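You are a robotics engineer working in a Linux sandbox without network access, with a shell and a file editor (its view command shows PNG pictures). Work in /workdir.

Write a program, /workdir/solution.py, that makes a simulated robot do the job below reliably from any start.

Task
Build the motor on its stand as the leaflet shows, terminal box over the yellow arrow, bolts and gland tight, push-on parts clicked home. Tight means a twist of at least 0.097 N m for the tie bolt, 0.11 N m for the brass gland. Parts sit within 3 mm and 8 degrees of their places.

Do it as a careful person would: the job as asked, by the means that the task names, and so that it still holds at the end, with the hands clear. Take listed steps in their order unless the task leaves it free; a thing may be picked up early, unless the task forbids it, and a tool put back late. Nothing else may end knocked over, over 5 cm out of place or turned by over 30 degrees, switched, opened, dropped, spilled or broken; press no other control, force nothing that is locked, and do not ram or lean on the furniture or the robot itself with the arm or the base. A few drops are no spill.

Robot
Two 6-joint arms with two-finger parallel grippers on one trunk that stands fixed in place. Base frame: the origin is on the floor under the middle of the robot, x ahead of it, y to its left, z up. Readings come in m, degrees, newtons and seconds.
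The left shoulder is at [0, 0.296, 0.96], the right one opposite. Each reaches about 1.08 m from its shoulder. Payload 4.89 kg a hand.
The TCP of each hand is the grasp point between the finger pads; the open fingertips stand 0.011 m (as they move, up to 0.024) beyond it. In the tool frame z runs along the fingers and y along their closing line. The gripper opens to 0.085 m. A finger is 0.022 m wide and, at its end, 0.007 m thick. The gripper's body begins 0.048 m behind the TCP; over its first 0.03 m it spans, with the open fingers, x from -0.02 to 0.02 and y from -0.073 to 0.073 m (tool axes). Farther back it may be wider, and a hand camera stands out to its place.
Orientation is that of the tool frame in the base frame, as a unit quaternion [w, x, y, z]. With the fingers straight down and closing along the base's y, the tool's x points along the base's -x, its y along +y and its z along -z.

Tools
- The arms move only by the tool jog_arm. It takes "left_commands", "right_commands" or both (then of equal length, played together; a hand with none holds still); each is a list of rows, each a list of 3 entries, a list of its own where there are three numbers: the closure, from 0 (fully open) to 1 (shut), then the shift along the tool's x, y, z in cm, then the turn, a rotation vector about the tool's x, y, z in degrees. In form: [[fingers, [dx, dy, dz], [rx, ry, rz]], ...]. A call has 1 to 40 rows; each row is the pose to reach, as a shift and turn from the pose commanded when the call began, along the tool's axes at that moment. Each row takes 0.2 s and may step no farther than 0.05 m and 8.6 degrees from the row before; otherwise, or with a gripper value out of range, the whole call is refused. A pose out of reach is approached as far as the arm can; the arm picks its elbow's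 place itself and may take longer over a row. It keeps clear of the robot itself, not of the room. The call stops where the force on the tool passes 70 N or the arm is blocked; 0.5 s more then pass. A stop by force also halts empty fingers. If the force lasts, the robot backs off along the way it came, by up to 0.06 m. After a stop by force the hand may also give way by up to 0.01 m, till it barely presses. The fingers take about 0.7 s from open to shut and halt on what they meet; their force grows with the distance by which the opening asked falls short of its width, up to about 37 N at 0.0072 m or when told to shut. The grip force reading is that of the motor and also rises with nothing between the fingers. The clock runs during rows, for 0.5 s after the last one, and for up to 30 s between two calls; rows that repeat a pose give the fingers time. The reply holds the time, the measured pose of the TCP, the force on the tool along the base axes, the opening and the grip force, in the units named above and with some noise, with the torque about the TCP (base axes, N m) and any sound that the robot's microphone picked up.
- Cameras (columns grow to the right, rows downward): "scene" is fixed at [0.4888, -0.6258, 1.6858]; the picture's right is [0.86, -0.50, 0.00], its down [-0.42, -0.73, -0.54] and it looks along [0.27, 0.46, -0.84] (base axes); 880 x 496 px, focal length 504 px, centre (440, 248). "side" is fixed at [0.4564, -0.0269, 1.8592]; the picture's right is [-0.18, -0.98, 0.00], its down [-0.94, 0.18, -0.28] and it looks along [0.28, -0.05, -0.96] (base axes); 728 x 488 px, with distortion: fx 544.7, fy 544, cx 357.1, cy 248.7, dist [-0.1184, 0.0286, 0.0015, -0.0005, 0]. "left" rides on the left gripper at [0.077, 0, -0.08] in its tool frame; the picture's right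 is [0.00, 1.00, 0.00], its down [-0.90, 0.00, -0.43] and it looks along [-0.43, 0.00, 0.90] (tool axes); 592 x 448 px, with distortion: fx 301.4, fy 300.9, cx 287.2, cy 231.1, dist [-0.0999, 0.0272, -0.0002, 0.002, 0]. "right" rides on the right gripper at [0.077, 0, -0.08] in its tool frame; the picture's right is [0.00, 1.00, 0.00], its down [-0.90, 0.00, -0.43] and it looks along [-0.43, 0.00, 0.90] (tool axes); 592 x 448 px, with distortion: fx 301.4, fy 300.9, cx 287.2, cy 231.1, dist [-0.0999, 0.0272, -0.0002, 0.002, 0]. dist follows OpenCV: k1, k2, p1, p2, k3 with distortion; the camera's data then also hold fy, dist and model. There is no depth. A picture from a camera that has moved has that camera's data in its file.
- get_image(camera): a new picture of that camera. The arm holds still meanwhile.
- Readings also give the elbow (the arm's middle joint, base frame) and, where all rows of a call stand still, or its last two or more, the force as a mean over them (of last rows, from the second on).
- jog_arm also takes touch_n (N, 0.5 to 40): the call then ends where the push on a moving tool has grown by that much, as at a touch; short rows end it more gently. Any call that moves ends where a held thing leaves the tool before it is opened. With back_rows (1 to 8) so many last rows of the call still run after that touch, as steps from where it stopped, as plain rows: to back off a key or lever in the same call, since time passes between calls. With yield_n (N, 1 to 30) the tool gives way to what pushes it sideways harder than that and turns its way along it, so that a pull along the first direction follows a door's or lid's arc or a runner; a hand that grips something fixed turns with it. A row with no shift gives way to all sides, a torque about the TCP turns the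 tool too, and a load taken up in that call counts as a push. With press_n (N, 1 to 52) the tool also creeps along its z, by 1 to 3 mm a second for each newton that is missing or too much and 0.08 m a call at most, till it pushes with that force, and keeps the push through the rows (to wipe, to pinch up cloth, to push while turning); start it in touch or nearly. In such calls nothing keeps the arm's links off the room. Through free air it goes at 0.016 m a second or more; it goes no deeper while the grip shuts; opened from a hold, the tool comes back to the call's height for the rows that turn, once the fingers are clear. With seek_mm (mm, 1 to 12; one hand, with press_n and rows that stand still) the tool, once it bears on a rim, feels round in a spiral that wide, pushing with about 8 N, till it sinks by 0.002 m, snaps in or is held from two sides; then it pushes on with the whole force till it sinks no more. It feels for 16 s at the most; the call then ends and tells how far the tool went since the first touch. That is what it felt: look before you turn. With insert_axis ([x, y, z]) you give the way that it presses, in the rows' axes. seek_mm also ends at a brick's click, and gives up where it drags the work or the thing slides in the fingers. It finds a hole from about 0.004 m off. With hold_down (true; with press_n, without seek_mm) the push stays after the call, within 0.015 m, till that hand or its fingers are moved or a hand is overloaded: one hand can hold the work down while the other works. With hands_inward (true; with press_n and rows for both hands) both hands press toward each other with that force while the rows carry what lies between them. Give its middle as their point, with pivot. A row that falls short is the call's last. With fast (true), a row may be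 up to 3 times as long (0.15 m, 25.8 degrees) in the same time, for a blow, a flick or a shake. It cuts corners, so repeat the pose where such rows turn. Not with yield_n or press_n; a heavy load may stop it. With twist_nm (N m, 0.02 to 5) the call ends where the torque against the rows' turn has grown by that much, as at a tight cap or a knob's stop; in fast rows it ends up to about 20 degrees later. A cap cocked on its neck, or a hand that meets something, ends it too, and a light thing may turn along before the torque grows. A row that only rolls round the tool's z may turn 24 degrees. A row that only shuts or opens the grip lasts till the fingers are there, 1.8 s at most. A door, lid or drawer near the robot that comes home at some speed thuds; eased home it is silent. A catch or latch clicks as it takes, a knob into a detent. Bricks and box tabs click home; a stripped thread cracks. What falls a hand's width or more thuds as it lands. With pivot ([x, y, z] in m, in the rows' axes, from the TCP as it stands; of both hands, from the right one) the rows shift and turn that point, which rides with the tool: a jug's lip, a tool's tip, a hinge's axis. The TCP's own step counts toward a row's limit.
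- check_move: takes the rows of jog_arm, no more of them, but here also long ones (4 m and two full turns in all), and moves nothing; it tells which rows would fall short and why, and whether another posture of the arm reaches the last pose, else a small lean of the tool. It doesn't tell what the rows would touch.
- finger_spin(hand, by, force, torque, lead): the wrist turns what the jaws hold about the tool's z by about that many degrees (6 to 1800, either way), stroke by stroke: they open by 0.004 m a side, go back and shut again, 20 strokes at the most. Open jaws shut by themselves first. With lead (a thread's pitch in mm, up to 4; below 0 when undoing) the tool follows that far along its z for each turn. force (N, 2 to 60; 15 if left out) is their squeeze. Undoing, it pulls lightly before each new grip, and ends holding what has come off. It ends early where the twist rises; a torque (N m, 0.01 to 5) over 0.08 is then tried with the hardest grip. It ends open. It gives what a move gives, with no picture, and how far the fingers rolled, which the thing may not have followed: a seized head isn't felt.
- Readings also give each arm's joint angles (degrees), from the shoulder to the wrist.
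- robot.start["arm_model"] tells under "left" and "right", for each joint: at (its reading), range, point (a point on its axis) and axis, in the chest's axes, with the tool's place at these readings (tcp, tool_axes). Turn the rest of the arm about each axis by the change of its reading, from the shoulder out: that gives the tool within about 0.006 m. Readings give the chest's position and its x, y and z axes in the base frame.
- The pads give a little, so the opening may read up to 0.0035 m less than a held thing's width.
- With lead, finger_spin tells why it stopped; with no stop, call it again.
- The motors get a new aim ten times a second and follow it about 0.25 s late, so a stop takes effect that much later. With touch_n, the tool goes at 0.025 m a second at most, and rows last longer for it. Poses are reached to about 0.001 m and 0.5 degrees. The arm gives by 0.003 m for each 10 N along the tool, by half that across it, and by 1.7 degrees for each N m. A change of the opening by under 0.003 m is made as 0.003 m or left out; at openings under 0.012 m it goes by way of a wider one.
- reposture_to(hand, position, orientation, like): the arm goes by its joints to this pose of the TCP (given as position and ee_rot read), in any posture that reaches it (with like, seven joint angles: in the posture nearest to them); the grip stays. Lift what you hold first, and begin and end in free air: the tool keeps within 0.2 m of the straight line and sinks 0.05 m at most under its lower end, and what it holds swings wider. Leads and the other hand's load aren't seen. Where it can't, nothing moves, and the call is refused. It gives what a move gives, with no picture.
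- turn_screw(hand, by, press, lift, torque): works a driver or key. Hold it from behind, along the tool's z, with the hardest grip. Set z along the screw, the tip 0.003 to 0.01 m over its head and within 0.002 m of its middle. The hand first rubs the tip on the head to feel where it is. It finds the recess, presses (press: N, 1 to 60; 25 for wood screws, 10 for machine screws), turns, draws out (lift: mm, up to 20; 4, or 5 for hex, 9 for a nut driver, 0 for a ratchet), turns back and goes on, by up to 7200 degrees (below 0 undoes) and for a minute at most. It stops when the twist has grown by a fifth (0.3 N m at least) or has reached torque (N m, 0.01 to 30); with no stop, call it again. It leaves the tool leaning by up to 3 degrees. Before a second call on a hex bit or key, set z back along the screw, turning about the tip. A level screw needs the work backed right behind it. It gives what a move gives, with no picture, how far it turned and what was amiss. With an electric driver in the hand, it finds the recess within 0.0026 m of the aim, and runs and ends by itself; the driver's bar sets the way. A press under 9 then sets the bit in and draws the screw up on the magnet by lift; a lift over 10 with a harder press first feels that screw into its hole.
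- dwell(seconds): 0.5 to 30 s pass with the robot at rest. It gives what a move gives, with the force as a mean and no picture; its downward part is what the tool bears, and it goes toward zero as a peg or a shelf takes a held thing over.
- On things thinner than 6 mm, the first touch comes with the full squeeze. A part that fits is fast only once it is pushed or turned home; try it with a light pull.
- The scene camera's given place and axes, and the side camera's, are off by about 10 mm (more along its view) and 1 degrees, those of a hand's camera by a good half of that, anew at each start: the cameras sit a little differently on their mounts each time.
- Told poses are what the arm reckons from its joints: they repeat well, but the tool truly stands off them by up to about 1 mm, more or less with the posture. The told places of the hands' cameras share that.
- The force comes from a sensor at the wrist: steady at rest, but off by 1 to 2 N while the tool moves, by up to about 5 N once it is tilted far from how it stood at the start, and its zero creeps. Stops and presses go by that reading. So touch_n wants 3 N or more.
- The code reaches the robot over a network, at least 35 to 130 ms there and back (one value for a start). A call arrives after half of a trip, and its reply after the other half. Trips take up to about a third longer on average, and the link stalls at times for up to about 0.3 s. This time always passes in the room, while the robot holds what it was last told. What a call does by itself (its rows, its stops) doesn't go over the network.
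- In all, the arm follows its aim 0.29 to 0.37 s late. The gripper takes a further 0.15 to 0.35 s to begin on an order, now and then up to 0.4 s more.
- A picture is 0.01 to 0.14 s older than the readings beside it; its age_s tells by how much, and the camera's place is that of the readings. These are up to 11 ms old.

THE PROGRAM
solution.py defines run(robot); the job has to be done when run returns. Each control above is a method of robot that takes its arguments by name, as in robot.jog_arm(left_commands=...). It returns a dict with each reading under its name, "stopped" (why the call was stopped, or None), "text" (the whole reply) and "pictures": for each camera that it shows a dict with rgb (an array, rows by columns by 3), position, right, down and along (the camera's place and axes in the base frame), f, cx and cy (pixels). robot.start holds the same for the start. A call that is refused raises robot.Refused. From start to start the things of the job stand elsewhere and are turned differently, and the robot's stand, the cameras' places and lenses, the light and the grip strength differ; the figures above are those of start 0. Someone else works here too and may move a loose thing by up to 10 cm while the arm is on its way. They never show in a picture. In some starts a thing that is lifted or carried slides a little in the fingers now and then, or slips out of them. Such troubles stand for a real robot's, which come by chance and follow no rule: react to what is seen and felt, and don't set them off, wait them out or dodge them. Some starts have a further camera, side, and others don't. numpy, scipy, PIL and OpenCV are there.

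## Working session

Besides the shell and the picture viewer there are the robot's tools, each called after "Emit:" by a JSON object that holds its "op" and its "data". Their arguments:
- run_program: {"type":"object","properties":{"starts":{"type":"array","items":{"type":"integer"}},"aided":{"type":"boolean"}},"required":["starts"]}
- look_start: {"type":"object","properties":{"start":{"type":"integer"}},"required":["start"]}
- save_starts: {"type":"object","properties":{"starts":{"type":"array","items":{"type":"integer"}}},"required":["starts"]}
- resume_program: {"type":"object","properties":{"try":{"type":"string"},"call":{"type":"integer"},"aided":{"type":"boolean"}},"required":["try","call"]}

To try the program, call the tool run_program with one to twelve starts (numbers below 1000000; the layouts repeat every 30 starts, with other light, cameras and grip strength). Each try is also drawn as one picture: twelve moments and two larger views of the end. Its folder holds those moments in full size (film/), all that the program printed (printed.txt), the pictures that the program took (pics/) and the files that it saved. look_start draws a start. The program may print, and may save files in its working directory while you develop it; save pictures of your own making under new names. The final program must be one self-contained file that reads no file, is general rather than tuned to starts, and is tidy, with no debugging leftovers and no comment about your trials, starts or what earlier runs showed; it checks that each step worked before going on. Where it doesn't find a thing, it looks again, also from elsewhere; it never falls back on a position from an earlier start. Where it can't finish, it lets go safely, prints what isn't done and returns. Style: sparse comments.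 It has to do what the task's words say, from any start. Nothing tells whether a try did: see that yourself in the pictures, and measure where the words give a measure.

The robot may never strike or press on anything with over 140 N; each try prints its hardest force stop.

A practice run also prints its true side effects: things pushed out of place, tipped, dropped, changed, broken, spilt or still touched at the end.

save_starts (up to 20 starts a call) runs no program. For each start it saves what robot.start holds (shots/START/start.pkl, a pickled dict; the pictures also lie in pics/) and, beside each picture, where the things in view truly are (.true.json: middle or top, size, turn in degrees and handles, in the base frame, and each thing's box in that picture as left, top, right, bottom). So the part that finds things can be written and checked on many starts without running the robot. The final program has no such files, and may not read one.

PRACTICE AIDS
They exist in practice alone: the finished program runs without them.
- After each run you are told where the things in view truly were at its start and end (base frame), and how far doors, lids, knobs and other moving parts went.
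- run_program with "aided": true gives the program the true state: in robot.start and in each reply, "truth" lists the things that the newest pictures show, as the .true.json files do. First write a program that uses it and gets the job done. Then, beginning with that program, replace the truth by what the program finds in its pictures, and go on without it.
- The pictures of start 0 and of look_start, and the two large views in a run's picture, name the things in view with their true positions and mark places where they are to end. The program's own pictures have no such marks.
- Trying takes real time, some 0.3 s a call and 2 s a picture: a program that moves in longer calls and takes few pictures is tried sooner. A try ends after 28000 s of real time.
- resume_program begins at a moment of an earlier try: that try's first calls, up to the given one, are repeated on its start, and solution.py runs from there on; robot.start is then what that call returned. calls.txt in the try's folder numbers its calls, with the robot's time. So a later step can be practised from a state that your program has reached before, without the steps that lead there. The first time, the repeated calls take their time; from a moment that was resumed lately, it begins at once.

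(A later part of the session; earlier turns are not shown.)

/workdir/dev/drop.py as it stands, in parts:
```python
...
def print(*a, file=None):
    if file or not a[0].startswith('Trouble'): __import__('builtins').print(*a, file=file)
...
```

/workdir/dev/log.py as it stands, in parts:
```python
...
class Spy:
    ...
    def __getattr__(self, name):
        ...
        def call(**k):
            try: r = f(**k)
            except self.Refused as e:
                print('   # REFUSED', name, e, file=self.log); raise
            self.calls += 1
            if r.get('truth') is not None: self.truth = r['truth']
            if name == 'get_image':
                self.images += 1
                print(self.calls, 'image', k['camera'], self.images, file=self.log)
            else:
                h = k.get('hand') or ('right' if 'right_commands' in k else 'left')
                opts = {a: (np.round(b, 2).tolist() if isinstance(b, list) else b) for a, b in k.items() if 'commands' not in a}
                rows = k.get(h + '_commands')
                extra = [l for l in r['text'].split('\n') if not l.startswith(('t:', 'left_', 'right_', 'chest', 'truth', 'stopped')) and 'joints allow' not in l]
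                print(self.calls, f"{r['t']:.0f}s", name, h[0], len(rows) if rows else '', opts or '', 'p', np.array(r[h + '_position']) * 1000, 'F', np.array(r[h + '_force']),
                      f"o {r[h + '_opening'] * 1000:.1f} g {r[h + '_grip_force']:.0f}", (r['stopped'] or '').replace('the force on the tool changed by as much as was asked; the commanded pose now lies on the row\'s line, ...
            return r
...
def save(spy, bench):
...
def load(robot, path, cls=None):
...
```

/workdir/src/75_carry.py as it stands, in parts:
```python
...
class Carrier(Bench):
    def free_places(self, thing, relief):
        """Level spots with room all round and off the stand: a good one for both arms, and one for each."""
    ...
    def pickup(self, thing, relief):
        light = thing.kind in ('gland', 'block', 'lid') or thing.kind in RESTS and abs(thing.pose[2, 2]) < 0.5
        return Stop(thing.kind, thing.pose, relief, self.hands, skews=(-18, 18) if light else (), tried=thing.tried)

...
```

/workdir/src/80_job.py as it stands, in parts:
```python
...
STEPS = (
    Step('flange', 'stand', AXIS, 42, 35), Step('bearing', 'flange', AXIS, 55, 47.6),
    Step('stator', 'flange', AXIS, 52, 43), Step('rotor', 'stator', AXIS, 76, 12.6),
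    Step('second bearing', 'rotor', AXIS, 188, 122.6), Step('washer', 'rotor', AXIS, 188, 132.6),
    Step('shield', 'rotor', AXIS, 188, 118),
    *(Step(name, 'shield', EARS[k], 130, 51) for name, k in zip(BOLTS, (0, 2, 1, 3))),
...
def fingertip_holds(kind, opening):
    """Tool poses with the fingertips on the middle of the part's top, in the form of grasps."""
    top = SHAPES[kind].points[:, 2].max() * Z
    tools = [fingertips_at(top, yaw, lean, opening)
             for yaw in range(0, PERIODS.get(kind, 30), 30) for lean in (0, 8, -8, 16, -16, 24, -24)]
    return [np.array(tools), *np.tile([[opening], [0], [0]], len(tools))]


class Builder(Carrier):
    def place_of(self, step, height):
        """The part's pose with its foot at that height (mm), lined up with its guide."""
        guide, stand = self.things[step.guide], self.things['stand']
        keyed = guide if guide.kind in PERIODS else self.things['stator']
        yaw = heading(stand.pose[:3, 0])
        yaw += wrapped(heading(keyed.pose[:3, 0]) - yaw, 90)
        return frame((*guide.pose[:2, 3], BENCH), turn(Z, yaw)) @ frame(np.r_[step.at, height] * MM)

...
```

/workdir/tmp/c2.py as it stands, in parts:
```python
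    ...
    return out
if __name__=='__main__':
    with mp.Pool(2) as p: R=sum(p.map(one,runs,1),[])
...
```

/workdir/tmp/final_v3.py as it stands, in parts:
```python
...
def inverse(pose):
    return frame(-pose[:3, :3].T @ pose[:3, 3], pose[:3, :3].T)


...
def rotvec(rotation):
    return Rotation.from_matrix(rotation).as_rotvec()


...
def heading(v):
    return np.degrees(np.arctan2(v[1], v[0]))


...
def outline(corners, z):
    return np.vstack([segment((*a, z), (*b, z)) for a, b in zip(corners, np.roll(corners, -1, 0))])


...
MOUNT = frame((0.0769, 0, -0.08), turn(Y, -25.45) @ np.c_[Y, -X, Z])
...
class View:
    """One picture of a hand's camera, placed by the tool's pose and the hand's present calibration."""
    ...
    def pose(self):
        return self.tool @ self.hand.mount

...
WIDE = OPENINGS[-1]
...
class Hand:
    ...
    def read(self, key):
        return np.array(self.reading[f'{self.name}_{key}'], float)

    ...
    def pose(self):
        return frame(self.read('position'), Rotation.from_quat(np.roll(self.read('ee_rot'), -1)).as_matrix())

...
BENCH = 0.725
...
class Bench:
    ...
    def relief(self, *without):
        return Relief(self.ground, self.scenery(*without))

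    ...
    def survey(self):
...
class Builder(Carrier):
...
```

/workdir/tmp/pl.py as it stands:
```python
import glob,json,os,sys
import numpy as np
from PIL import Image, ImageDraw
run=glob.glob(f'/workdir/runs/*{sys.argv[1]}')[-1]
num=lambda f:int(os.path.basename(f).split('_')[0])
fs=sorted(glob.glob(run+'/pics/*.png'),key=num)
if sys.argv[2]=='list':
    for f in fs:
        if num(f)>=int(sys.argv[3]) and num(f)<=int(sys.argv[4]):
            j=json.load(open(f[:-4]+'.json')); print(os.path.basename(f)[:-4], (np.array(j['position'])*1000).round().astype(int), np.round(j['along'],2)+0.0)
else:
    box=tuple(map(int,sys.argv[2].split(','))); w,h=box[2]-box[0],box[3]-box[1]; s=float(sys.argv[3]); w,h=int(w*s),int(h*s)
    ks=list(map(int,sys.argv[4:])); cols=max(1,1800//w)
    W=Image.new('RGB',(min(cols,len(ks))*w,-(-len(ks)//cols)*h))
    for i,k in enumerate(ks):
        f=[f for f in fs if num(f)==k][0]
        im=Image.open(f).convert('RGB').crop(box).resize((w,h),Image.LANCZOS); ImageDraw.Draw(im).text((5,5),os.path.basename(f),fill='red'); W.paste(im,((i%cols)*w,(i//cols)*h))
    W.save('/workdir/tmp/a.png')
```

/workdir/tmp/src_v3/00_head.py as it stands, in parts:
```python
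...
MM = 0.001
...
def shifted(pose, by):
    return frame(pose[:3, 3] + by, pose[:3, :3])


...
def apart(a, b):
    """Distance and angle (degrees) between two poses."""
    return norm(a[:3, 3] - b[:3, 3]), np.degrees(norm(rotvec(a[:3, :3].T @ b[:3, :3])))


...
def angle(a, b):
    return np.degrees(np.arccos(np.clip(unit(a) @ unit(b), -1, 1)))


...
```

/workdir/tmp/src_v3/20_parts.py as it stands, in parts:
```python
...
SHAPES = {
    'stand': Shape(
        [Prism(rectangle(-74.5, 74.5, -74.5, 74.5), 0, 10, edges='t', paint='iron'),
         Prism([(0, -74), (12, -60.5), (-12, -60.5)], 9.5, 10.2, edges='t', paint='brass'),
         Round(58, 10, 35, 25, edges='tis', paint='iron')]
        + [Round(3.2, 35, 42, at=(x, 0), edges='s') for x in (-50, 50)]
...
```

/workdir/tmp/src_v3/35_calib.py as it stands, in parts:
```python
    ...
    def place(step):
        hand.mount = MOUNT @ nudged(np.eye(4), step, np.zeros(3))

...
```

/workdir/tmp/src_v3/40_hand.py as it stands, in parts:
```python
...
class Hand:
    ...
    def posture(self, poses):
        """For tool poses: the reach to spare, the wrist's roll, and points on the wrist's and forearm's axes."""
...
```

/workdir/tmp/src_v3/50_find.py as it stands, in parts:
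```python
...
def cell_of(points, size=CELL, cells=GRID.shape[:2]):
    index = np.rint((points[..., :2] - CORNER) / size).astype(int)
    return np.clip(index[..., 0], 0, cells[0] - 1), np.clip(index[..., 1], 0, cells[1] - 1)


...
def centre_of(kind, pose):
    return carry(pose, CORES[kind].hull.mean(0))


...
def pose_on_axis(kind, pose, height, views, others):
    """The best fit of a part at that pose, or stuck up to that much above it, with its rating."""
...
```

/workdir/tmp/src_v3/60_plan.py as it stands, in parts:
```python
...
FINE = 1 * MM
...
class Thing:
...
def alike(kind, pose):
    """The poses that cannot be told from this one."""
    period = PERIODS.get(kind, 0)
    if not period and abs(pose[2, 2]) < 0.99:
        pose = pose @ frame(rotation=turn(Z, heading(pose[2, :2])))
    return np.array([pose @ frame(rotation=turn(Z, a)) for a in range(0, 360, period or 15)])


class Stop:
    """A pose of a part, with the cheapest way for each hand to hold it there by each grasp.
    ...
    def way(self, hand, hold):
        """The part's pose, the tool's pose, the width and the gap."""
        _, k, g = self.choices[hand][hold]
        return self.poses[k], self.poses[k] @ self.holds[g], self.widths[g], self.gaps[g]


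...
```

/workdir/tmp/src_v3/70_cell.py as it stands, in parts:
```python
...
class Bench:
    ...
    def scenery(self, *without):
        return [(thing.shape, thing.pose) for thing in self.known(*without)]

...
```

```bash
cd /workdir; ls -lt tmp/*.py | head -30 | awk '{print $NF}' | tr '\n' ' '; echo; ls -ld --time-style=full-iso runs/044_* runs/048_* | awk '{print $7,$9}'; ls -l --time-style=full-iso runs/044_*/solution.py runs/044_*/printed.txt runs/048_*/printed.txt | awk '{print $7,$9}'; awk '$2>1950 && $2<2200 {printf "%s:%s ", $2, ($4=="jog_arm"?"j":$4)}' runs/048_start1180/calls.txt; echo; python tmp/pl.py 048_start1185 list 0 16; ls runs/048_start1185/pics | wc -l; cat runs/048_start1185/pics/003_*.json
```

```text
tmp/final_v3.py tmp/e_last.py tmp/pl.py tmp/final_v2.py tmp/tw.py tmp/e8.py tmp/s1.py tmp/y3.py tmp/e7.py tmp/y2.py tmp/lab.py tmp/y1.py tmp/lint.py tmp/c2.py tmp/c1.py tmp/r2.py tmp/g4.py tmp/r1.py tmp/g3.py tmp/g2.py tmp/g1.py tmp/e6.py tmp/mc3.py tmp/e5.py tmp/mc2.py tmp/e4.py tmp/mc.py tmp/e3.py tmp/e2.py tmp/h4.py 
09:25:57.729522960 runs/044_start1082
09:29:04.089529772 runs/044_start1086
09:21:58.217514206 runs/044_start1087
09:24:38.185520053 runs/044_start1095
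09:26:08.497523354 runs/044_start1099
09:29:14.429530150 runs/044_start1104
13:35:31.414070237 runs/048_start1167
13:37:43.974075082 runs/048_start1169
13:40:03.674080187 runs/048_start1172
13:36:37.918072667 runs/048_start1174
13:37:27.330074473 runs/048_start1176
13:32:08.130062807 runs/048_start1177
13:11:12.674016921 runs/048_start1180
13:28:01.210053782 runs/048_start1185
13:39:26.058078813 runs/048_start1189
13:38:14.822076209 runs/048_start1191
13:43:00.790086661 runs/048_start1194
13:40:12.186080499 runs/048_start1198
09:24:53.411595165 runs/044_start1082/printed.txt
08:26:58.781733329 runs/044_start1082/solution.py
09:27:59.953074717 runs/044_start1086/printed.txt
08:26:58.420279161 runs/044_start1086/solution.py
09:20:57.446044340 runs/044_start1087/printed.txt
08:26:59.085555101 runs/044_start1087/solution.py
09:23:34.782518092 runs/044_start1095/printed.txt
08:27:35.789638763 runs/044_start1095/solution.py
09:25:04.912515630 runs/044_start1099/printed.txt
08:26:57.824423556 runs/044_start1099/solution.py
09:28:11.291952761 runs/044_start1104/printed.txt
08:27:28.310581389 runs/044_start1104/solution.py
13:34:24.903115165 runs/048_start1167/printed.txt
13:36:41.519145832 runs/048_start1169/printed.txt
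13:38:57.600425701 runs/048_start1172/printed.txt
13:35:34.736433162 runs/048_start1174/printed.txt
13:36:23.678063985 runs/048_start1176/printed.txt
13:31:08.413266586 runs/048_start1177/printed.txt
13:10:16.030014850 runs/048_start1180/printed.txt
13:26:46.126051038 runs/048_start1185/printed.txt
13:38:23.960711016 runs/048_start1189/printed.txt
13:37:10.919399149 runs/048_start1191/printed.txt
13:41:46.085727718 runs/048_start1194/printed.txt
13:39:06.455015763 runs/048_start1198/printed.txt
1950.7:j 1953.0:j 1954.9:j 1956.5:j 1958.8:j 1961.2:j 1963.7:j 1966.2:j 1968.8:j 1973.4:j 1975.3:j 1977.2:j 1977.3:get_image 1979.3:j 1979.4:get_image 1983.0:j 1985.4:j 1987.9:j 1990.4:j 1992.9:j 1995.6:j 1997.7:j 1998.9:j 2000.0:j 2001.5:j 2003.0:j 2004.4:j 2005.9:j 2007.2:j 2008.3:j 2010.6:j 2012.7:j 2013.9:j 2015.0:j 2016.5:j 2018.0:j 2019.4:j 2020.9:j 2022.4:j 2023.7:j 2024.8:j 2027.5:j 2029.4:j 2031.0:j 2033.2:j 2035.7:j 2038.2:j 2040.7:j 2043.2:j 2047.8:j 2049.7:j 2051.8:j 2051.9:get_image 2053.9:j 2054.0:get_image 2057.6:j 2060.1:j 2062.6:j 2065.0:j 2067.5:j 2070.2:j 2072.3:j 2073.8:j 2074.8:j 2076.3:j 2077.8:j 2079.3:j 2080.8:j 2082.2:j 2083.5:j 2084.6:j 2087.3:j 2089.3:j 2090.8:j 2091.9:j 2093.4:j 2094.9:j 2096.3:j 2097.8:j 2099.3:j 2100.6:j 2101.7:j 2104.3:j 2106.2:j 2107.8:j 2110.1:j 2112.6:j 2115.1:j 2117.5:j 2120.0:j 2124.3:j 2126.2:j 2128.3:j 2128.4:get_image 2130.4:j 2130.5:get_image 2134.0:j 2136.5:j 2139.0:j 2141.4:j 2143.9:j 2146.6:j 2148.7:j 2150.0:j 2151.1:j 2152.5:j 2154.0:j 2155.5:j 2157.0:j 2158.4:j 2159.7:j 2160.8:j 2163.5:j 2165.6:j 2166.9:j 2167.9:j 2169.4:j 2170.9:j 2172.4:j 2173.8:j 2175.3:j 2176.6:j 2177.7:j 2180.3:j 2182.2:j 2183.8:j 2186.3:j 2188.8:j 2191.3:j 2193.8:j 2196.2:j 
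000_scene [ 623 -486 1702] [ 0.12  0.45 -0.88]
000_left [ 564  213 1120] [ 0.43  0.   -0.9 ]
000_right [ 513 -393 1103] [ 0.43  0.   -0.9 ]
000_side [ 426 -135 2174] [ 0.28  0.14 -0.95]
004_left [ 774  612 1110] [ 0.15 -0.4  -0.9 ]
006_left [ 704  400 1111] [ 0.43  0.   -0.9 ]
009_left [ 684  132 1110] [ 0.42 -0.07 -0.9 ]
011_left [ 774  -53 1111] [ 0.14  0.41 -0.9 ]
014_left [ 937   65 1120] [-0.11  0.3  -0.95]
016_left [ 979  373 1127] [-0.15  0.15 -0.98]
292cat: 'runs/048_start1185/pics/003_*.json': No such file or directory
```

```bash
cd /workdir; cat src/40_hand.py; grep -n "def bench_map" -A45 src/*.py | cut -d- -f3- ; grep -n "class View" -A30 src/30_vision.py
```

```text
# ---------------------------------------------------------------- one arm

OPENINGS = (0, 0.0087, 0.0173, 0.0304, 0.0344, 0.0424, 0.0644, 0.0851)
CLOSURES = (1, 0.9, 0.8, 0.65, 0.6, 0.5, 0.25, 0)
WIDE = OPENINGS[-1]
DOWN = np.diag([-1.0, 1, -1])
STEP, SWING = 0.04, 7.0
ROLL_LIMIT = 172.5
HEADROOM = 14 * MM
FIRM_TWIST = 0.24


def eased(count):
    """Shares of the way for each row of a move that starts and ends gently."""
    speeds = np.r_[0.3, 0.7, np.ones(max(count - 2, 0)), 0.7, 0.3]
    return np.cumsum(speeds) / speeds.sum()


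def route(poses, step=STEP):
    """Rows along a line of poses."""
    lengths = np.cumsum([0] + [max(d / step, a / SWING, 1e-6) for d, a in map(apart, poses[:-1], poses[1:])])
    places = np.interp(eased(int(np.ceil(lengths[-1]))) * lengths[-1], lengths, np.arange(len(poses)))
    return [between(poses[i], poses[i + 1], place - i) for place in places for i in [min(int(place), len(poses) - 2)]]


def leg(a, b, step=STEP, least=0.0):
    return route([a, b], step) if apart(a, b)[0] >= least else []


class Hand:
    def __init__(self, robot, name):
        self.robot, self.name, self.reading = robot, name, robot.start
        self.side = 1 if name == 'left' else -1
        self.closure, self.mount, self.colours = 0.0, MOUNT, None
        self.load, self.grip, self.width, self.clicked = None, None, 0.0, False
        model = robot.start['arm_model'][name]
        points, across = np.array(model['point']), unit(model['axis'][1])
        tcp, along = np.array(model['tcp']), unit(model['tool_axes'][2])
        self.length = (tcp - points[5]) @ along
        wrist = tcp - self.length * along
        self.upper, self.fore, self.link = (norm(np.cross(a - b, across)) for a, b in (
            (points[3], points[1]), (points[4], points[3]), (wrist, points[4])))
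        self.offset = (wrist - points[0]) @ across
        self.shoulder = points[0] @ np.array(robot.start['chest axes']) + robot.start['chest position']

    def read(self, key):
        return np.array(self.reading[f'{self.name}_{key}'], float)

    @property
    def pose(self):
        return frame(self.read('position'), Rotation.from_quat(np.roll(self.read('ee_rot'), -1)).as_matrix())

    @property
    def opening(self):
        return min(max(float(self.read('opening')), 0.0), WIDE)

    def posture(self, poses):
        """For tool poses: the reach to spare, the wrist's roll, and points on the wrist's and forearm's axes."""
        along, wrist = poses[..., :3, 2], poses[..., :3, 3] - self.length * poses[..., :3, 2]
        way = wrist - self.shoulder
        bearing = np.arctan2(way[..., 1], way[..., 0]) - np.arcsin(np.clip(self.offset / norm(way[..., :2]), -1, 1))
        across = np.stack([-np.sin(bearing), np.cos(bearing), 0 * bearing], -1)
        out = unit(np.cross(along, across))
        joint = wrist - self.link * out
        end = joint - self.offset * across
        span = norm(end - self.shoulder)
        roll = np.degrees(np.arctan2((poses[..., :3, 1] * out).sum(-1), -(poses[..., :3, 0] * out).sum(-1)))
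        back = unit(self.shoulder - end)
        cosine = (self.fore ** 2 + span ** 2 - self.upper ** 2) / (2 * self.fore * span)
        bend = np.arccos(np.clip(cosine, -1, 1))[..., None]
        forearm = np.cos(bend) * back + np.sin(bend) * np.cross(across, back)
        limbs = np.stack([wrist, joint, (joint + end) / 2, end, end + 0.1 * forearm, end + 0.2 * forearm], -2)
        return self.upper + self.fore - span, roll, limbs

    def strain(self, tools, relief, rise):
        """For each tool pose, the cost of the arm's posture there and that much higher up."""
        raised = tools.copy()
        raised[:, 2, 3] += rise
        slack, roll, limbs = self.posture(tools)
        slack = np.minimum(slack, self.posture(raised)[0])
        fine = (slack > 6 * MM) & (np.abs(roll) < ROLL_LIMIT) & (relief.depth(limbs, True) < -0.065)
        return np.where(fine, 3 * np.exp(-np.abs(slack) / (15 * MM)) + (roll / 150) ** 2 + (roll / 160) ** 36, np.inf)

    @property
    def foot(self):
        return (self.pose @ self.grip)[2, 3]

    def command(self, control, **arguments):
        try:
            self.reading = getattr(self.robot, control)(**arguments)
        except self.robot.Refused as refusal:
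            raise Trouble(f'the {self.name} arm refused: {refusal}') from refusal
        self.listen(self.reading)
        if self.load and ('left the tool' in (self.reading['stopped'] or '') or self.opening < self.width / 2):
            thing = self.give_up_load()
            thing.lost = True
            raise Trouble(f'the {thing.name} slipped out of the fingers')

    def listen(self, reply):
        self.clicked |= any(word in reply['text'].partition('heard:')[2] for word in ('snap', 'click'))

    def give_up_load(self):
        thing, self.load = self.load, None
        thing.pose = self.pose @ self.grip
        return thing

    def jog(self, poses, opening=None, origin=None, **options):
        """Runs through the poses, a row each, from the tool's pose or from origin. Returns why it stopped, if so."""
        if opening is not None:
            self.closure = float(np.interp(opening, OPENINGS, CLOSURES))
        poses = list(poses)
        while poses:
            back, rows = inverse(self.pose if origin is None else origin), []
            while poses and len(rows) < 40:
                step = back @ poses[0]
                spin = np.degrees(rotvec(step[:3, :3]))
                if rows and norm(spin) > 120:
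                    break
                rows.append([self.closure, (100 * step[:3, 3]).tolist(), spin.tolist()])
                poses.pop(0)
            self.command('jog_arm', **{f'{self.name}_commands': rows}, **options)
            if self.reading['stopped']:
                return self.reading['stopped']
        return None

    def press(self, force, rows=6, by=0 * Z, **options):
        """Pushes straight down with that force while the tool stands for so many rows, or shifts by so much."""
        start = self.pose
        poses = leg(start, shifted(start, by), 3 * MM) if by.any() else [start] * rows
        self.jog(poses, press_n=force, insert_axis=(-start[2, :3]).tolist(), **options)

    def wrench(self, tool, centre, screw, stroke, step):
        """One stroke round an upright screw with the hardest grip, step by step (degrees), and back with open fingers.
        Returns whether it stuck fast: the twist is high, or the corners force the fingers apart."""
        self.jog(route(self.arc(self.pose, tool)) + [tool] * 3)
        idle, idle_twist = self.read('force'), self.read('wrist_torque')[2]
        poses, least, stuck = [tool], np.inf, False
        angles = np.r_[np.linspace(0, step, step // 8 + 2)[1:], step, step]
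        self.set_fingers(0)
        if abs(self.opening - screw.flats) > 4 * MM:
            self.set_fingers(screw.flats + 9 * MM)
            raise Trouble('the fingers did not close on the hexagon')
        while len(poses) <= stroke / step and not stuck:
            give = np.clip(self.read('force') - idle, -6, 6) * (0.1, 0.1, 0) * MM
            least, centre = min(least, self.opening), centre + give
            rows = [swung(shifted(poses[-1], give - a / 360 * screw.pitch * Z), Z, -a, centre) for a in angles]
            self.jog(rows, origin=poses[-1])
            poses.append(rows[-1])
            forced_apart = least < screw.flats + 0.9 * MM and self.opening > least + 0.7 * MM
            stuck = forced_apart or self.read('wrist_torque')[2] - idle_twist > FIRM_TWIST
            note('twist', step, f"{self.read('wrist_torque')[2] - idle_twist:.3f}", self.read('force') - idle, self.opening / MM, stuck)
        self.set_fingers(screw.flats + 9 * MM)
        self.jog(route(poses[::-1]))
        return stuck

    def set_fingers(self, opening):
        self.jog([self.pose], opening)
        self.jog([self.pose] * 2)

    def rise(self, by):
        goal = self.within_reach(shifted(self.pose, by * Z))
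        self.jog(leg(self.pose, goal, 12 * MM) + [goal])

    def feel(self, goal, force, step=1.2 * MM):
        """Creeps to the goal. Returns whether it touched something first."""
        return bool(self.jog(leg(self.pose, goal, step) + [goal], touch_n=force))

    def look(self):
        reply = self.robot.get_image(camera=self.name)
        self.listen(reply)
        return View(reply['pictures'][self.name], self)

    def within_reach(self, pose):
        """The pose, drawn toward the shoulder as far as need be."""
        for _ in range(4):
            lack = max(5 * MM - self.posture(pose)[0], 0)
            pose = shifted(pose, 1.1 * lack * unit((self.shoulder - pose[:3, 3]) * (1, 1, 0)))
        return pose

    def arc(self, a, b):
        """Poses from a to b that turn about the vertical the way the wrist can."""
        shortest = wrapped(heading(b[:3, 1]) - heading(a[:3, 1]))
        for swing in (shortest, shortest - np.copysign(360, shortest)):
            level, shares = frame(b[:3, 3], turn(Z, -swing) @ b[:3, :3]), np.linspace(0, 1, 61)
            poses = np.array([between(a, level, share) for share in shares])
            for pose, share in zip(poses, shares):
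                pose[:3, :3] = turn(Z, share * swing) @ pose[:3, :3]
            if np.abs(np.diff(self.posture(poses)[1])).max() < 90:
                break
        return poses

    def travel(self, goal, relief, opening=None, land=True):
        """Goes up, across and down to the goal, clear of the relief with all that the hand holds.
        Without land, it stays as high over the goal as it must to keep clear."""
        widths = (self.opening, opening or self.opening)
        points = np.vstack([part[::3] for width in widths for part in hand_points(round(width / MM))])
        if self.load:
            points = np.vstack([points, carry(self.grip, self.load.shape.points)])
        start = self.pose
        way = self.arc(start, goal)
        for _ in range(2):
            need = np.array([pose[2, 3] + max(relief.depth(carry(pose, points)) + HEADROOM, 0) for pose in way])
            way[:, 2, 3] = np.minimum(np.maximum.accumulate(need), np.maximum.accumulate(need[::-1])[::-1])
            way[:, 2, 3] = (way[:, 2, 3] - 4 * MM * np.abs(np.subtract.outer(*[np.arange(len(way))] * 2))).max(1)
            way = np.array([self.within_reach(pose) for pose in way])
        goal = goal if land else way[-1]
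        up, down = leg(start, way[0], least=2 * MM), leg(way[-1], goal, least=2 * MM)
        if self.jog(up) or self.jog(route(way) + down + [goal], opening):
            raise Trouble(f'the {self.name} arm was stopped on its way: {self.reading["stopped"]}')

    def settle(self, goal, tolerance=0.4 * MM):
        """Comes to a goal close by, always from the same side, since the joints stick a little."""
        away = 4 * MM * Z + 2 * MM * unit(np.cross(Z, goal[:3, 3] - self.shoulder))
        approach = [shifted(goal, share * away) for share in (1, 0.6, 0.2, 0, 0)]
        for _ in range(4):
            self.jog(leg(self.pose, approach[0], 10 * MM) + approach)
            distance, degrees = apart(self.pose, goal)
            if distance + degrees * MM < 1.5 * tolerance:
                break
src/50_find.py:93:def bench_map(views):
    """The bench top's outline, and what stands at its back: the leaflet and bins."""
    green, count = np.zeros((2, *GRID.shape[:2]), np.float32)
    points = np.dstack([GRID, np.full(GRID.shape[:2], BENCH)])
    for view in views:
        draw_ground(view, [])
        near = norm(GRID - view.pose[:2, 3]) < 0.65
        pixels = view.project(points[near])
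        seen = view.inside(pixels) & (view.sample(view.odd, pixels, cv2.INTER_NEAREST) >= 0)
        fits = view.hand.colours[colour_codes(view.sample(view.rgb, pixels))]
        green[near] += seen & (fits[:, 0] == fits[:, -1])
        count[near] += seen
    bare = cv2.morphologyEx((green > 0.3 * count).astype(np.uint8), cv2.MORPH_OPEN, disc(3))
    _, labels, stats, _ = cv2.connectedComponentsWithStats(bare)
    top = labels == 1 + np.argmax(stats[1:, cv2.CC_STAT_AREA])
    outline = cv2.fillConvexPoly(np.zeros_like(bare), cv2.convexHull(cv2.findNonZero(top.astype(np.uint8))), 1)
    covered = (outline & ~top).astype(np.uint8)
    covered[GRID[..., 0] > 1.2] |= 1 - outline[GRID[..., 0] > 1.2]
    _, labels = cv2.connectedComponents(cv2.morphologyEx(covered, cv2.MORPH_OPEN, disc(25)))
    backdrop = np.isin(labels, labels[(GRID[..., 0] > 1.2) & (labels > 0)]).astype(np.uint8)
    return outline > 0, cv2.dilate(backdrop, disc(11)) & covered > 0


def best_views(views, point, count):
    """The views that show the point nearest and most from above."""
    showing = [view for view in views if view.sees(point[None])[0] and view.inside(view.project(point), 8)]
    return sorted(showing, key=lambda view: norm((view.pose[:3, 3] - point) * (1.5, 1.5, 1)))[:count]


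def colour_scores(shape, pose, shifts, views, limit=70):
    """Mean evidence over the shape's visible surface, for each shift of the pose."""
    total = np.zeros(len(shifts))
    for view in views:
        eye = carry(inverse(pose), view.pose[:3, 3])
        facing = (unit(eye - shape.points) * shape.normals).sum(1)
        chosen = np.flatnonzero(facing > 0.15)
        chosen = chosen[::len(chosen) // limit + 1]
        chosen = chosen[~shape.hides(eye, shape.points[chosen])]
        gain, _ = evidence(view, carry(pose, shape.points[chosen]) + shifts[:, None], shape.paints[chosen])
        total += gain @ facing[chosen] / (facing[chosen].sum() + 1e-9)
    return total / max(len(views), 1)


def clearance(shape, pose, support):
    """How far the shape is above the support; below 0 if it is sunk into it."""
    points = carry(pose, shape.points)
41:class View:
42-    """One picture of a hand's camera, placed by the tool's pose and the hand's present calibration."""
43-
44-    def __init__(self, picture, hand):
45-        self.rgb, self.hand, self.opening = picture['rgb'], hand, hand.opening
46-        self.focal = np.array([picture['f'], picture.get('fy', picture['f'])])
47-        self.centre = np.array([picture['cx'], picture['cy']])
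48-        self.dist = np.array(picture.get('dist', np.zeros(5)), float)
49-        axes = Rotation.from_matrix(np.c_[picture['right'], picture['down'], picture['along']]).as_matrix()
50-        self.tool, self.odd = frame(hand.pose[:3, 3], axes @ MOUNT[:3, :3].T), None
51-        self.fingers = hand_solids(round(hand.opening / MM))[0]
52-        self.held = [(hand.load.shape, self.tool @ hand.grip)] if hand.load else []
53-        smooth = cv2.GaussianBlur(np.sqrt(self.rgb.astype(np.float32) + 6) * 20, (0, 0), 0.6)
54-        gx, gy = (cv2.Scharr(smooth, -1, *d, scale=1 / 32) for d in ((1, 0), (0, 1)))
55-        self.tensor = np.dstack([(gx * gx).mean(2), (gx * gy).mean(2), (gy * gy).mean(2)])
56-
57-    @property
58-    def pose(self):
59-        return self.tool @ self.hand.mount
60-
61-    def project(self, points):
62-        local = carry(inverse(self.pose), points)
63-        depth = np.maximum(local[..., 2], 1e-3)
64-        x, y = np.clip(local[..., 0] / depth, -3, 3), np.clip(local[..., 1] / depth, -3, 3)
65-        k1, k2, p1, p2, _ = self.dist
66-        r2 = x * x + y * y
67-        scale = 1 + r2 * (k1 + k2 * r2)
68-        bent = x * scale + 2 * p1 * x * y + p2 * (r2 + 2 * x * x), y * scale + p1 * (r2 + 2 * y * y) + 2 * p2 * x * y
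69-        return np.stack(bent, -1) * self.focal + self.centre
70-
71-    def directions(self, pixels):
```

```bash
cd /workdir; nproc; cat tmp/s1.py; echo ------; cat tmp/y3.py; echo -----; cat runs/048_start1185/pics/004_left.json; echo; python tmp/pl.py 048_start1185 list 17 42 | head -14; grep -n "def hand_solids" -B12 -A32 src/*.py | cut -d- -f3- | head -70; grep -n "def tip_depth" -A5 src/*.py; python tmp/pl.py 048_start1185 list 1440 1500 | head -24; python tmp/pl.py 048_start1180 list 560 800 | tail -22
```

```text
2
import glob,re,collections
rows=[]
for f in sorted(glob.glob('/workdir/runs/0[23]*/log.txt')):
    run=f.split('/')[-2]
    if run<'027': continue
    L=open(f).read().split('\n'); name=None; z=t=None
    for i,l in enumerate(L):
        m=re.search(r'# spin (.*?) (left|right) (\S+) lean (\S+) roll (\S+)',l)
        if m: name=m.groups(); k=0
        m=re.match(r'\d+ (\d+)s (\w+) .*?p \[ *(\S+) +(\S+) +(\S+) *\] F \[(.*?)\] o (\S+) g (\S+) (.*)',l)
        if m:
            if m[2]=='finger_spin':
                k+=1
                last='finger_spin' not in L[i+1]
                if last: rows.append((run,name[0],name[1],float(name[4]),k,int(m[1])-t,round(float(m[5])-z,1),re.sub(r'\s+',' ',m[9])))
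            t,z=int(m[1]),float(m[5])
c=collections.Counter((r[1].split()[-1],re.sub(r'[\d.]+','#',r[7])[:150]) for r in rows)
for k,v in c.most_common(): print(v,k)
print()
for r in rows:
    if r[0]>='039' and r[1]=='third bolt' or r[6]>0.9: print(*r[:7],r[7][-60:])
------
exec(open('/workdir/tmp/lab.py').read())
_n=note
exec(open('/workdir/dev/log.py').read().split('SPY = BUILDER')[0])
for run in ('034_start1020','034_start1024'):
    fs=sorted(glob.glob(f'/workdir/runs/{run}/state*.pkl'),key=lambda f:int(f.split('state')[-1][:-4]))
    out=[]
    for f,step in zip(fs,STEPS):
        _,b=load(None,f,Builder); t=b.things[step.name]
        c=[]
        for tilt in (0,14):
            p=shifted(t.pose,4*MM*Z); p=swung(p,X,tilt,centre_of(t.kind,p))
            s=Stop(t.kind,shifted(p,2*MM*Z),b.relief(t),b.hands,holds=fingertip_holds(t.kind,ASTRIDE.get(t.kind,0)*MM)); c.append(round(s.costs.min(),1))
        out.append(f'{step.name} {c[0]}/{c[1]}')
    print(run,'; '.join(out))
for r in records('036_start1038'):
    if r['kind']=='flange' and r['tag']=='confirm':
        V=rviews(r); O=rothers(r); t=rtruth(r)
        for v in V: draw_ground(v,O)
        t0=time.time(); ra,p=explain('flange',[r['before']],V,O,np.full(GRID.shape[:2],BENCH),5)
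        print(round(ra,2),round(wrapped(heading(p[:3,0])-t['yaw'],90),1),round(time.time()-t0,1))
-----
{"position": [0.7737, 0.612, 1.1102], "right": [0.9388, 0.3446, -0.0011], "down": [0.3122, -0.8493, 0.4258], "along": [0.1458, -0.4, -0.9049], "f": 301.4, "cx": 287.2, "cy": 231.1, "fy": 300.9, "dist": [-0.0999, 0.0272, -0.0002, 0.002, 0], "model": "radial", "age_s": 0.037}
022_right [ 774 -611 1111] [ 0.14  0.41 -0.9 ]
024_right [ 704 -400 1112] [ 0.42  0.   -0.91]
027_right [ 683 -134 1112] [ 0.43  0.08 -0.9 ]
029_right [ 774   53 1111] [ 0.15 -0.41 -0.9 ]
032_right [ 937  -65 1120] [-0.11 -0.3  -0.95]
034_right [ 980 -374 1127] [-0.16 -0.14 -0.98]
040_left [723 138 955] [ 0.41 -0.12 -0.9 ]
042_left [649 162 911] [ 0.41 -0.12 -0.9 ]
# ---------------------------------------------------------------- the hand

MOUNT = frame((0.0769, 0, -0.08), turn(Y, -25.45) @ np.c_[Y, -X, Z])
SIDEWAYS = frame(rotation=np.c_[Y, Z, X])


def tip_depth(opening):
    """How far the fingertips stand beyond the TCP."""
    return (np.sqrt(57.15 ** 2 - (opening / MM / 2 - 4.9) ** 2) - 31.9) * MM


@functools.cache
src/30_vision.py:14:def hand_solids(width):
    """Both fingers, opened to that many mm, and the body: outlines in the tool's (y, z), raised along its x."""
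    y, z = width / 2, tip_depth(width * MM) / MM
    finger = [(rectangle(y, y + 7, z - 37, z), 11), (rectangle(y + 7, y + 12.5, z - 37, z - 6.5), 8),
              ([(y + 1, z - 37), (6, -72), (20, -76), (y + 14, z - 37)], 19),
              ([(y + 10, z - 37), (y / 4 + 46, 1.3 * z - 104), (y / 4 + 60, 1.3 * z - 102), (y + 30, z - 43)], 15)]
    fingers = []
    for corners, half in finger:
        corners = np.array(corners, float)
        fingers += [Prism(corners, -half, half, edges=''), Prism(corners[::-1] * (-1, 1), -half, half, edges='')]
    body = [Prism([(-42, -100), (42, -100), (42, -78), (22, -48), (-22, -48), (-42, -78)], -20, 20, edges=''),
            Prism(rectangle(-34, 34, -190, -99), -38, 38, edges=''),
            Prism(rectangle(-16, 16, -122, -82), -58, -30, edges=''),
            Prism(rectangle(-17, 17, -118, -80), 62, 101, edges='')]
    return fingers, body


@functools.cache
def hand_points(width):
    """Points on the fingers' ends and on the rest of the hand, in the tool's frame."""
    fingers, body = hand_solids(width)
    return [carry(SIDEWAYS, Shape(solids, (), spacing).points).astype(np.float32)
            for solids, spacing in ((fingers[:4], 4.5 * MM), (fingers[4:] + body, 13 * MM))]


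# ---------------------------------------------------------------- pictures

class View:
    """One picture of a hand's camera, placed by the tool's pose and the hand's present calibration."""

    def __init__(self, picture, hand):
        self.rgb, self.hand, self.opening = picture['rgb'], hand, hand.opening
        self.focal = np.array([picture['f'], picture.get('fy', picture['f'])])
src/30_vision.py:8:def tip_depth(opening):
src/30_vision.py-9-    """How far the fingertips stand beyond the TCP."""
src/30_vision.py-10-    return (np.sqrt(57.15 ** 2 - (opening / MM / 2 - 4.9) ** 2) - 31.9) * MM
src/30_vision.py-11-
src/30_vision.py-12-
src/30_vision.py-13-@functools.cache
```

Emit:
{"op": "save_starts", "data": {"starts": [1185,1180]}}

```text
shots/1185: start.pkl, pics/000_scene.true.json, pics/000_right.true.json, pics/000_left.true.json, pics/000_side.true.json
shots/1180: start.pkl, pics/000_scene.true.json, pics/000_right.true.json, pics/000_left.true.json, pics/000_side.true.json
```

```bash
cd /workdir; cat > tmp/rp.py <<'EOF'
import sys, glob, json, os, pickle, time
os.environ['OMP_NUM_THREADS']='1'; os.environ['OPENBLAS_NUM_THREADS']='1'
from PIL import Image
exec(open('/workdir/tmp/final_v3.py').read())
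np.set_printoptions(precision=1, suppress=True)
S=sys.argv[1]
class R: start=pickle.load(open(f'/workdir/shots/{S}/start.pkl','rb'))
b=Builder(R)
num=lambda f:int(os.path.basename(f).split('_')[0])
FS=[f for f in sorted(glob.glob(f'/workdir/runs/048_start{S}/pics/*.png'),key=num) if num(f)>0]
def view(f,opening=WIDE):
    j=json.load(open(f[:-4]+'.json')); j['rgb']=np.array(Image.open(f).convert('RGB'))
    hand=b.hands[f.endswith('right.png')]
    rot=Rotation.from_matrix(np.c_[j['right'],j['down'],j['along']]).as_matrix()@MOUNT[:3,:3].T
    hand.reading=dict(hand.reading); hand.reading[hand.name+'_position']=np.array(j['position'])-rot@MOUNT[:3,3]; hand.reading[hand.name+'_opening']=opening
    return View(j,hand)
if __name__=='__main__':
    queue=list(FS)
    b.overview=lambda vp:[view(queue.pop(0)) for _ in range(12)]
    t=time.time(); b.survey(); print('survey',time.time()-t)
    for h in b.hands: print(h.name,h.shoulder*1000,(h.mount-MOUNT)[:3,3]*1000,np.degrees(rotvec((inverse(MOUNT)@h.mount)[:3,:3])))
    for t in b.things.values(): print(t.name,t.lost,t.middle*1000,round(t.pose[2,2],2),round(heading(t.pose[:3,0])))
    pickle.dump(dict(ground=b.ground,support=b.support,outline=b.outline,things={k:(t.pose,t.lost) for k,t in b.things.items()},hands=[(h.mount,h.colours) for h in b.hands]),open(f'/workdir/tmp/sv{S}.pkl','wb'))
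    r=b.relief().bare; im=np.clip((r-BENCH)*1500,0,255).astype(np.uint8); o=b.outline.repeat(2,0).repeat(2,1)
    Image.fromarray(np.dstack([im,np.maximum(im,o*60).astype(np.uint8),im])[::2,::2]).save(f'/workdir/tmp/g{S}.png')
EOF
sleep 2; ls shots/1185 shots/1180 >/dev/null; (timeout 100 python tmp/rp.py 1185 > tmp/o1185.txt 2>&1 &  timeout 100 python tmp/rp.py 1180 > tmp/o1180.txt 2>&1; wait); cat tmp/o1185.txt tmp/o1180.txt; ls runs/048_start1180/pics | sort -n | tail -30 | grep png | tr '\n' ' '; ls runs/048_start1185/pics | sort -n | tail -110 | grep png | tr '\n' ' '
```

```text
survey 23.80268907546997
left [ 60.2 420.1 959.9] [3.4 5.2 6.2] [-0.2  0.8 -0.5]
right [  60.  -419.9  959.9] [-6.5  3.1  5.1] [-1.   0.2  0.8]
tray False [ 824.9 -175.   752.5] 1.0 0
stand False [869.9 100.2 746. ] 1.0 -90
bearing False [735.2 -61.2 752. ] 1.0 0
second bearing False [ 735.  -121.2  752. ] 1.0 0
washer False [ 734.9 -181.2  749. ] 1.0 0
seal False [ 734.7 -236.2  751. ] 1.0 0
collar False [ 864.  -143.6  751. ] 1.0 0
first bolt False [ 920.  -139.3  784.5] 1.0 0
second bolt False [ 919.8 -187.3  784.5] 1.0 0
third bolt False [ 919.7 -235.3  784.5] 1.0 0
fourth bolt False [ 919.6 -283.3  784.5] 1.0 0
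flange False [731.  141.9 735. ] 1.0 73
cowl False [877.7 502.7 768.5] 1.0 0
stator False [916.  289.2 765. ] 1.0 8
shield False [752.6 291.4 737.8] 1.0 -8
fan False [ 754.1 -400.1  738.5] 1.0 0
block False [ 665.5 -212.2  742.1] 1.0 100
lid False [1043.   -61.7  736. ] 1.0 -176
gland False [ 995.2 -255.7  734.9] 0.0 -30
capacitor False [861.7   4.5 753. ] 1.0 0
rotor False [ 822.4 -235.4  756.6] -0.0 126
survey 23.339863777160645
left [ 60.3 420.1 959.9] [ 8.6  0.9 -6.7] [-0.3 -0.3 -0.2]
right [  60.1 -419.9  959.9] [-7.6  2.   6.9] [-0.1 -0.1  0.4]
tray False [775.3 -75.3 752.5] 1.0 0
stand False [820.1 200.3 746. ] 1.0 -90
bearing False [685.5  38.3 752. ] 1.0 0
second bearing False [685.4 -21.7 752. ] 1.0 0
washer False [685.3 -81.7 749. ] 1.0 0
seal False [ 685.2 -136.7  751. ] 1.0 0
collar False [814.4 -43.9 751. ] 1.0 0
first bolt False [870.4 -39.5 784.5] 1.0 0
second bolt False [870.3 -87.5 784.5] 1.0 0
third bolt False [ 870.2 -135.5  784.5] 1.0 0
fourth bolt False [ 870.1 -183.5  784.5] 1.0 0
flange False [669.3 178.8 735. ] 1.0 83
cowl False [915.4 515.2 768.5] 1.0 0
stator False [954.  302.2 765. ] 1.0 -26
shield False [744.2 396.8 737.8] 1.0 65
fan False [ 987.3 -179.1  738.5] 1.0 180
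block False [749.2  36.1 752.2] 1.0 93
lid False [974.5  69.7 736. ] 1.0 106
gland False [ 673.6 -280.9  734.9] -0.0 118
capacitor False [ 626.  -173.9  753. ] 1.0 -1
rotor False [749.3 -79.  756.6] -0.0 -47
935_left.png 971_left.png 973_left.png 1010_left.png 1012_left.png 1051_left.png 1053_left.png 1093_left.png 1095_left.png 1134_left.png 1136_left.png 1176_left.png 1178_left.png 1215_left.png 1217_left.png 740_right.png 982_right.png 984_right.png 991_right.png 993_right.png 995_right.png 1007_right.png 1009_right.png 1241_right.png 1243_right.png 1250_right.png 1252_right.png 1254_right.png 1266_right.png 1268_right.png 1506_left.png 1508_left.png 1515_left.png 1519_left.png 1521_left.png 1532_left.png 1534_left.png 1539_right.png 1542_right.png 1545_right.png 1549_right.png 1552_right.png 1555_right.png 1559_right.png 1562_right.png 1565_right.png 1569_right.png 1572_right.png 1575_right.png 1579_right.png 1582_right.png 1585_right.png 1590_right.png 1593_right.png 1596_right.png 1600_right.png 1603_right.png 1606_right.png 1610_right.png 1613_right.png 1616_right.png 1620_right.png 1623_right.png 1626_right.png 1630_right.png 1632_right.png 1635_right.png 1640_right.png 1643_right.png 1646_right.png 
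```

```bash
cd /workdir; cat > tmp/rp2.py <<'EOF'
__name__='x'
exec(open('/workdir/tmp/rp.py').read())
d=pickle.load(open(f'/workdir/tmp/sv{S}.pkl','rb'))
b.ground,b.support,b.outline=d['ground'],d['support'],d['outline']
b.things={k:Thing(k,p,l) for k,(p,l) in d['things'].items()}
for h,(m,c) in zip(b.hands,d['hands']): h.mount,h.colours=m,c
def built(n):
    for s in STEPS[:n]:
        t=b.things[s.name]; t.pose=b.place_of(s,45 if t.kind=='bolt' else s.rest); t.loose=False
EOF
cat > tmp/a1.py <<'EOF'
exec(open('/workdir/tmp/rp2.py').read())
b.things['stator'].pose=b.things['stand'].pose.copy(); b.things['flange'].pose=b.things['stand'].pose.copy()
built(12)
t=b.things['block']; step=STEPS[12]
r=b.relief(t); p=b.pickup(t,r); print('pickup',p.costs.min(1), np.isfinite(p.costs).sum(1))
for up in (0,2,4.5,7,10):
    h=step.rest+up; s=Stop(t.kind,b.place_of(step,h),r,b.hands,0,b.things['stator'],0); print(up,s.costs.min(1),np.isfinite(s.costs).sum(1),(s.costs+p.costs).min(1))
print('ground near',(b.ground[cell_of(t.middle+np.array([[x,y,0] for y in (-.06,-.03,0,.03,.06) for x in (-.06,-.03,0,.03,.06)]),FINE,b.ground.shape)]-BENCH)*1000)
print('places',b.free_places(t,r))
EOF
cat > tmp/a2.py <<'EOF'
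exec(open('/workdir/tmp/rp2.py').read())
b.things['stator'].pose=b.things['stand'].pose.copy(); b.things['flange'].pose=b.things['stand'].pose.copy()
built(8)
t=b.things['first bolt']; step=STEPS[7]; place=b.place_of(step,step.rest); print('place',place[:3,3]*1000)
for pair in ((1134,1136),(1176,1178)):
    V=[view([f for f in FS if num(f)==k][0],0.0) for k in pair]
    expected=min(alike(t.kind,place),key=lambda way:apart(way,t.pose)[1])
    ra,pose=pose_on_axis(t.kind,expected,(step.mouth-step.rest)*MM,V,b.scenery(t)); print(round(ra,2),pose[:3,3]*1000,(centre_of(t.kind,pose)-centre_of(t.kind,expected))*1000,angle(pose[:3,2],Z))
holds=fingertip_holds('bolt',0)
stop=Stop('bolt',shifted(t.pose,2*MM*Z),b.relief(t),b.hands,holds=holds)
i,h=np.unravel_index(stop.costs.argmin(),stop.costs.shape); pose,tool,_,_=stop.way(i,h); print(i,stop.costs.min(),tool[:3,3]*1000,angle(tool[:3,2],-Z),heading(tool[:3,1]),b.hands[i].posture(tool)[:2])
print(SHAPES['bolt'].points[:,2].max())
EOF
(timeout 60 python tmp/a1.py 1185 > tmp/o1 2>&1 & timeout 60 python tmp/a2.py 1180 > tmp/o2 2>&1; wait); cat tmp/o1 tmp/o2; python tmp/pl.py 048_start1180 100,60,492,400 1.1 1134 1136 1176 1178
```

```text
pickup [0.2 0.3] [272 272]
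0 [1.6 2.1] [23 23] [3.1 3.7]
2 [1.3 1.8] [29 29] [2.8 3.4]
4.5 [1.3 1.8] [42 42] [2.  3.4]
7 [0.6 1.1] [62 62] [1.1 1.6]
10 [0.3 0.8] [76 76] [0.8 1.3]
ground near [0. 0. 0. 0. 0. 0. 0. 0. 0. 0. 0. 0. 0. 0. 0. 0. 0. 0. 0. 0. 0. 0. 0. 0.
 0.]
places [array([0.7, 0. ]), array([0.7, 0.2]), array([ 0.9, -0.4])]
place [855.4 164.9 776. ]
0.77 [855.8 165.6 768. ] [ 1.1 -0.6 -8. ] 0.9352465378733147
0.8 [855.3 165.5 768.4] [ 0.8 -0.5 -7.6] 0.9123718455823459
0 0.21077633382654817 [855.4 164.9 896. ] 0.0 89.97299079903617 (np.float64(0.07113720634918741), np.float64(-8.53083760615356))
0.099
```

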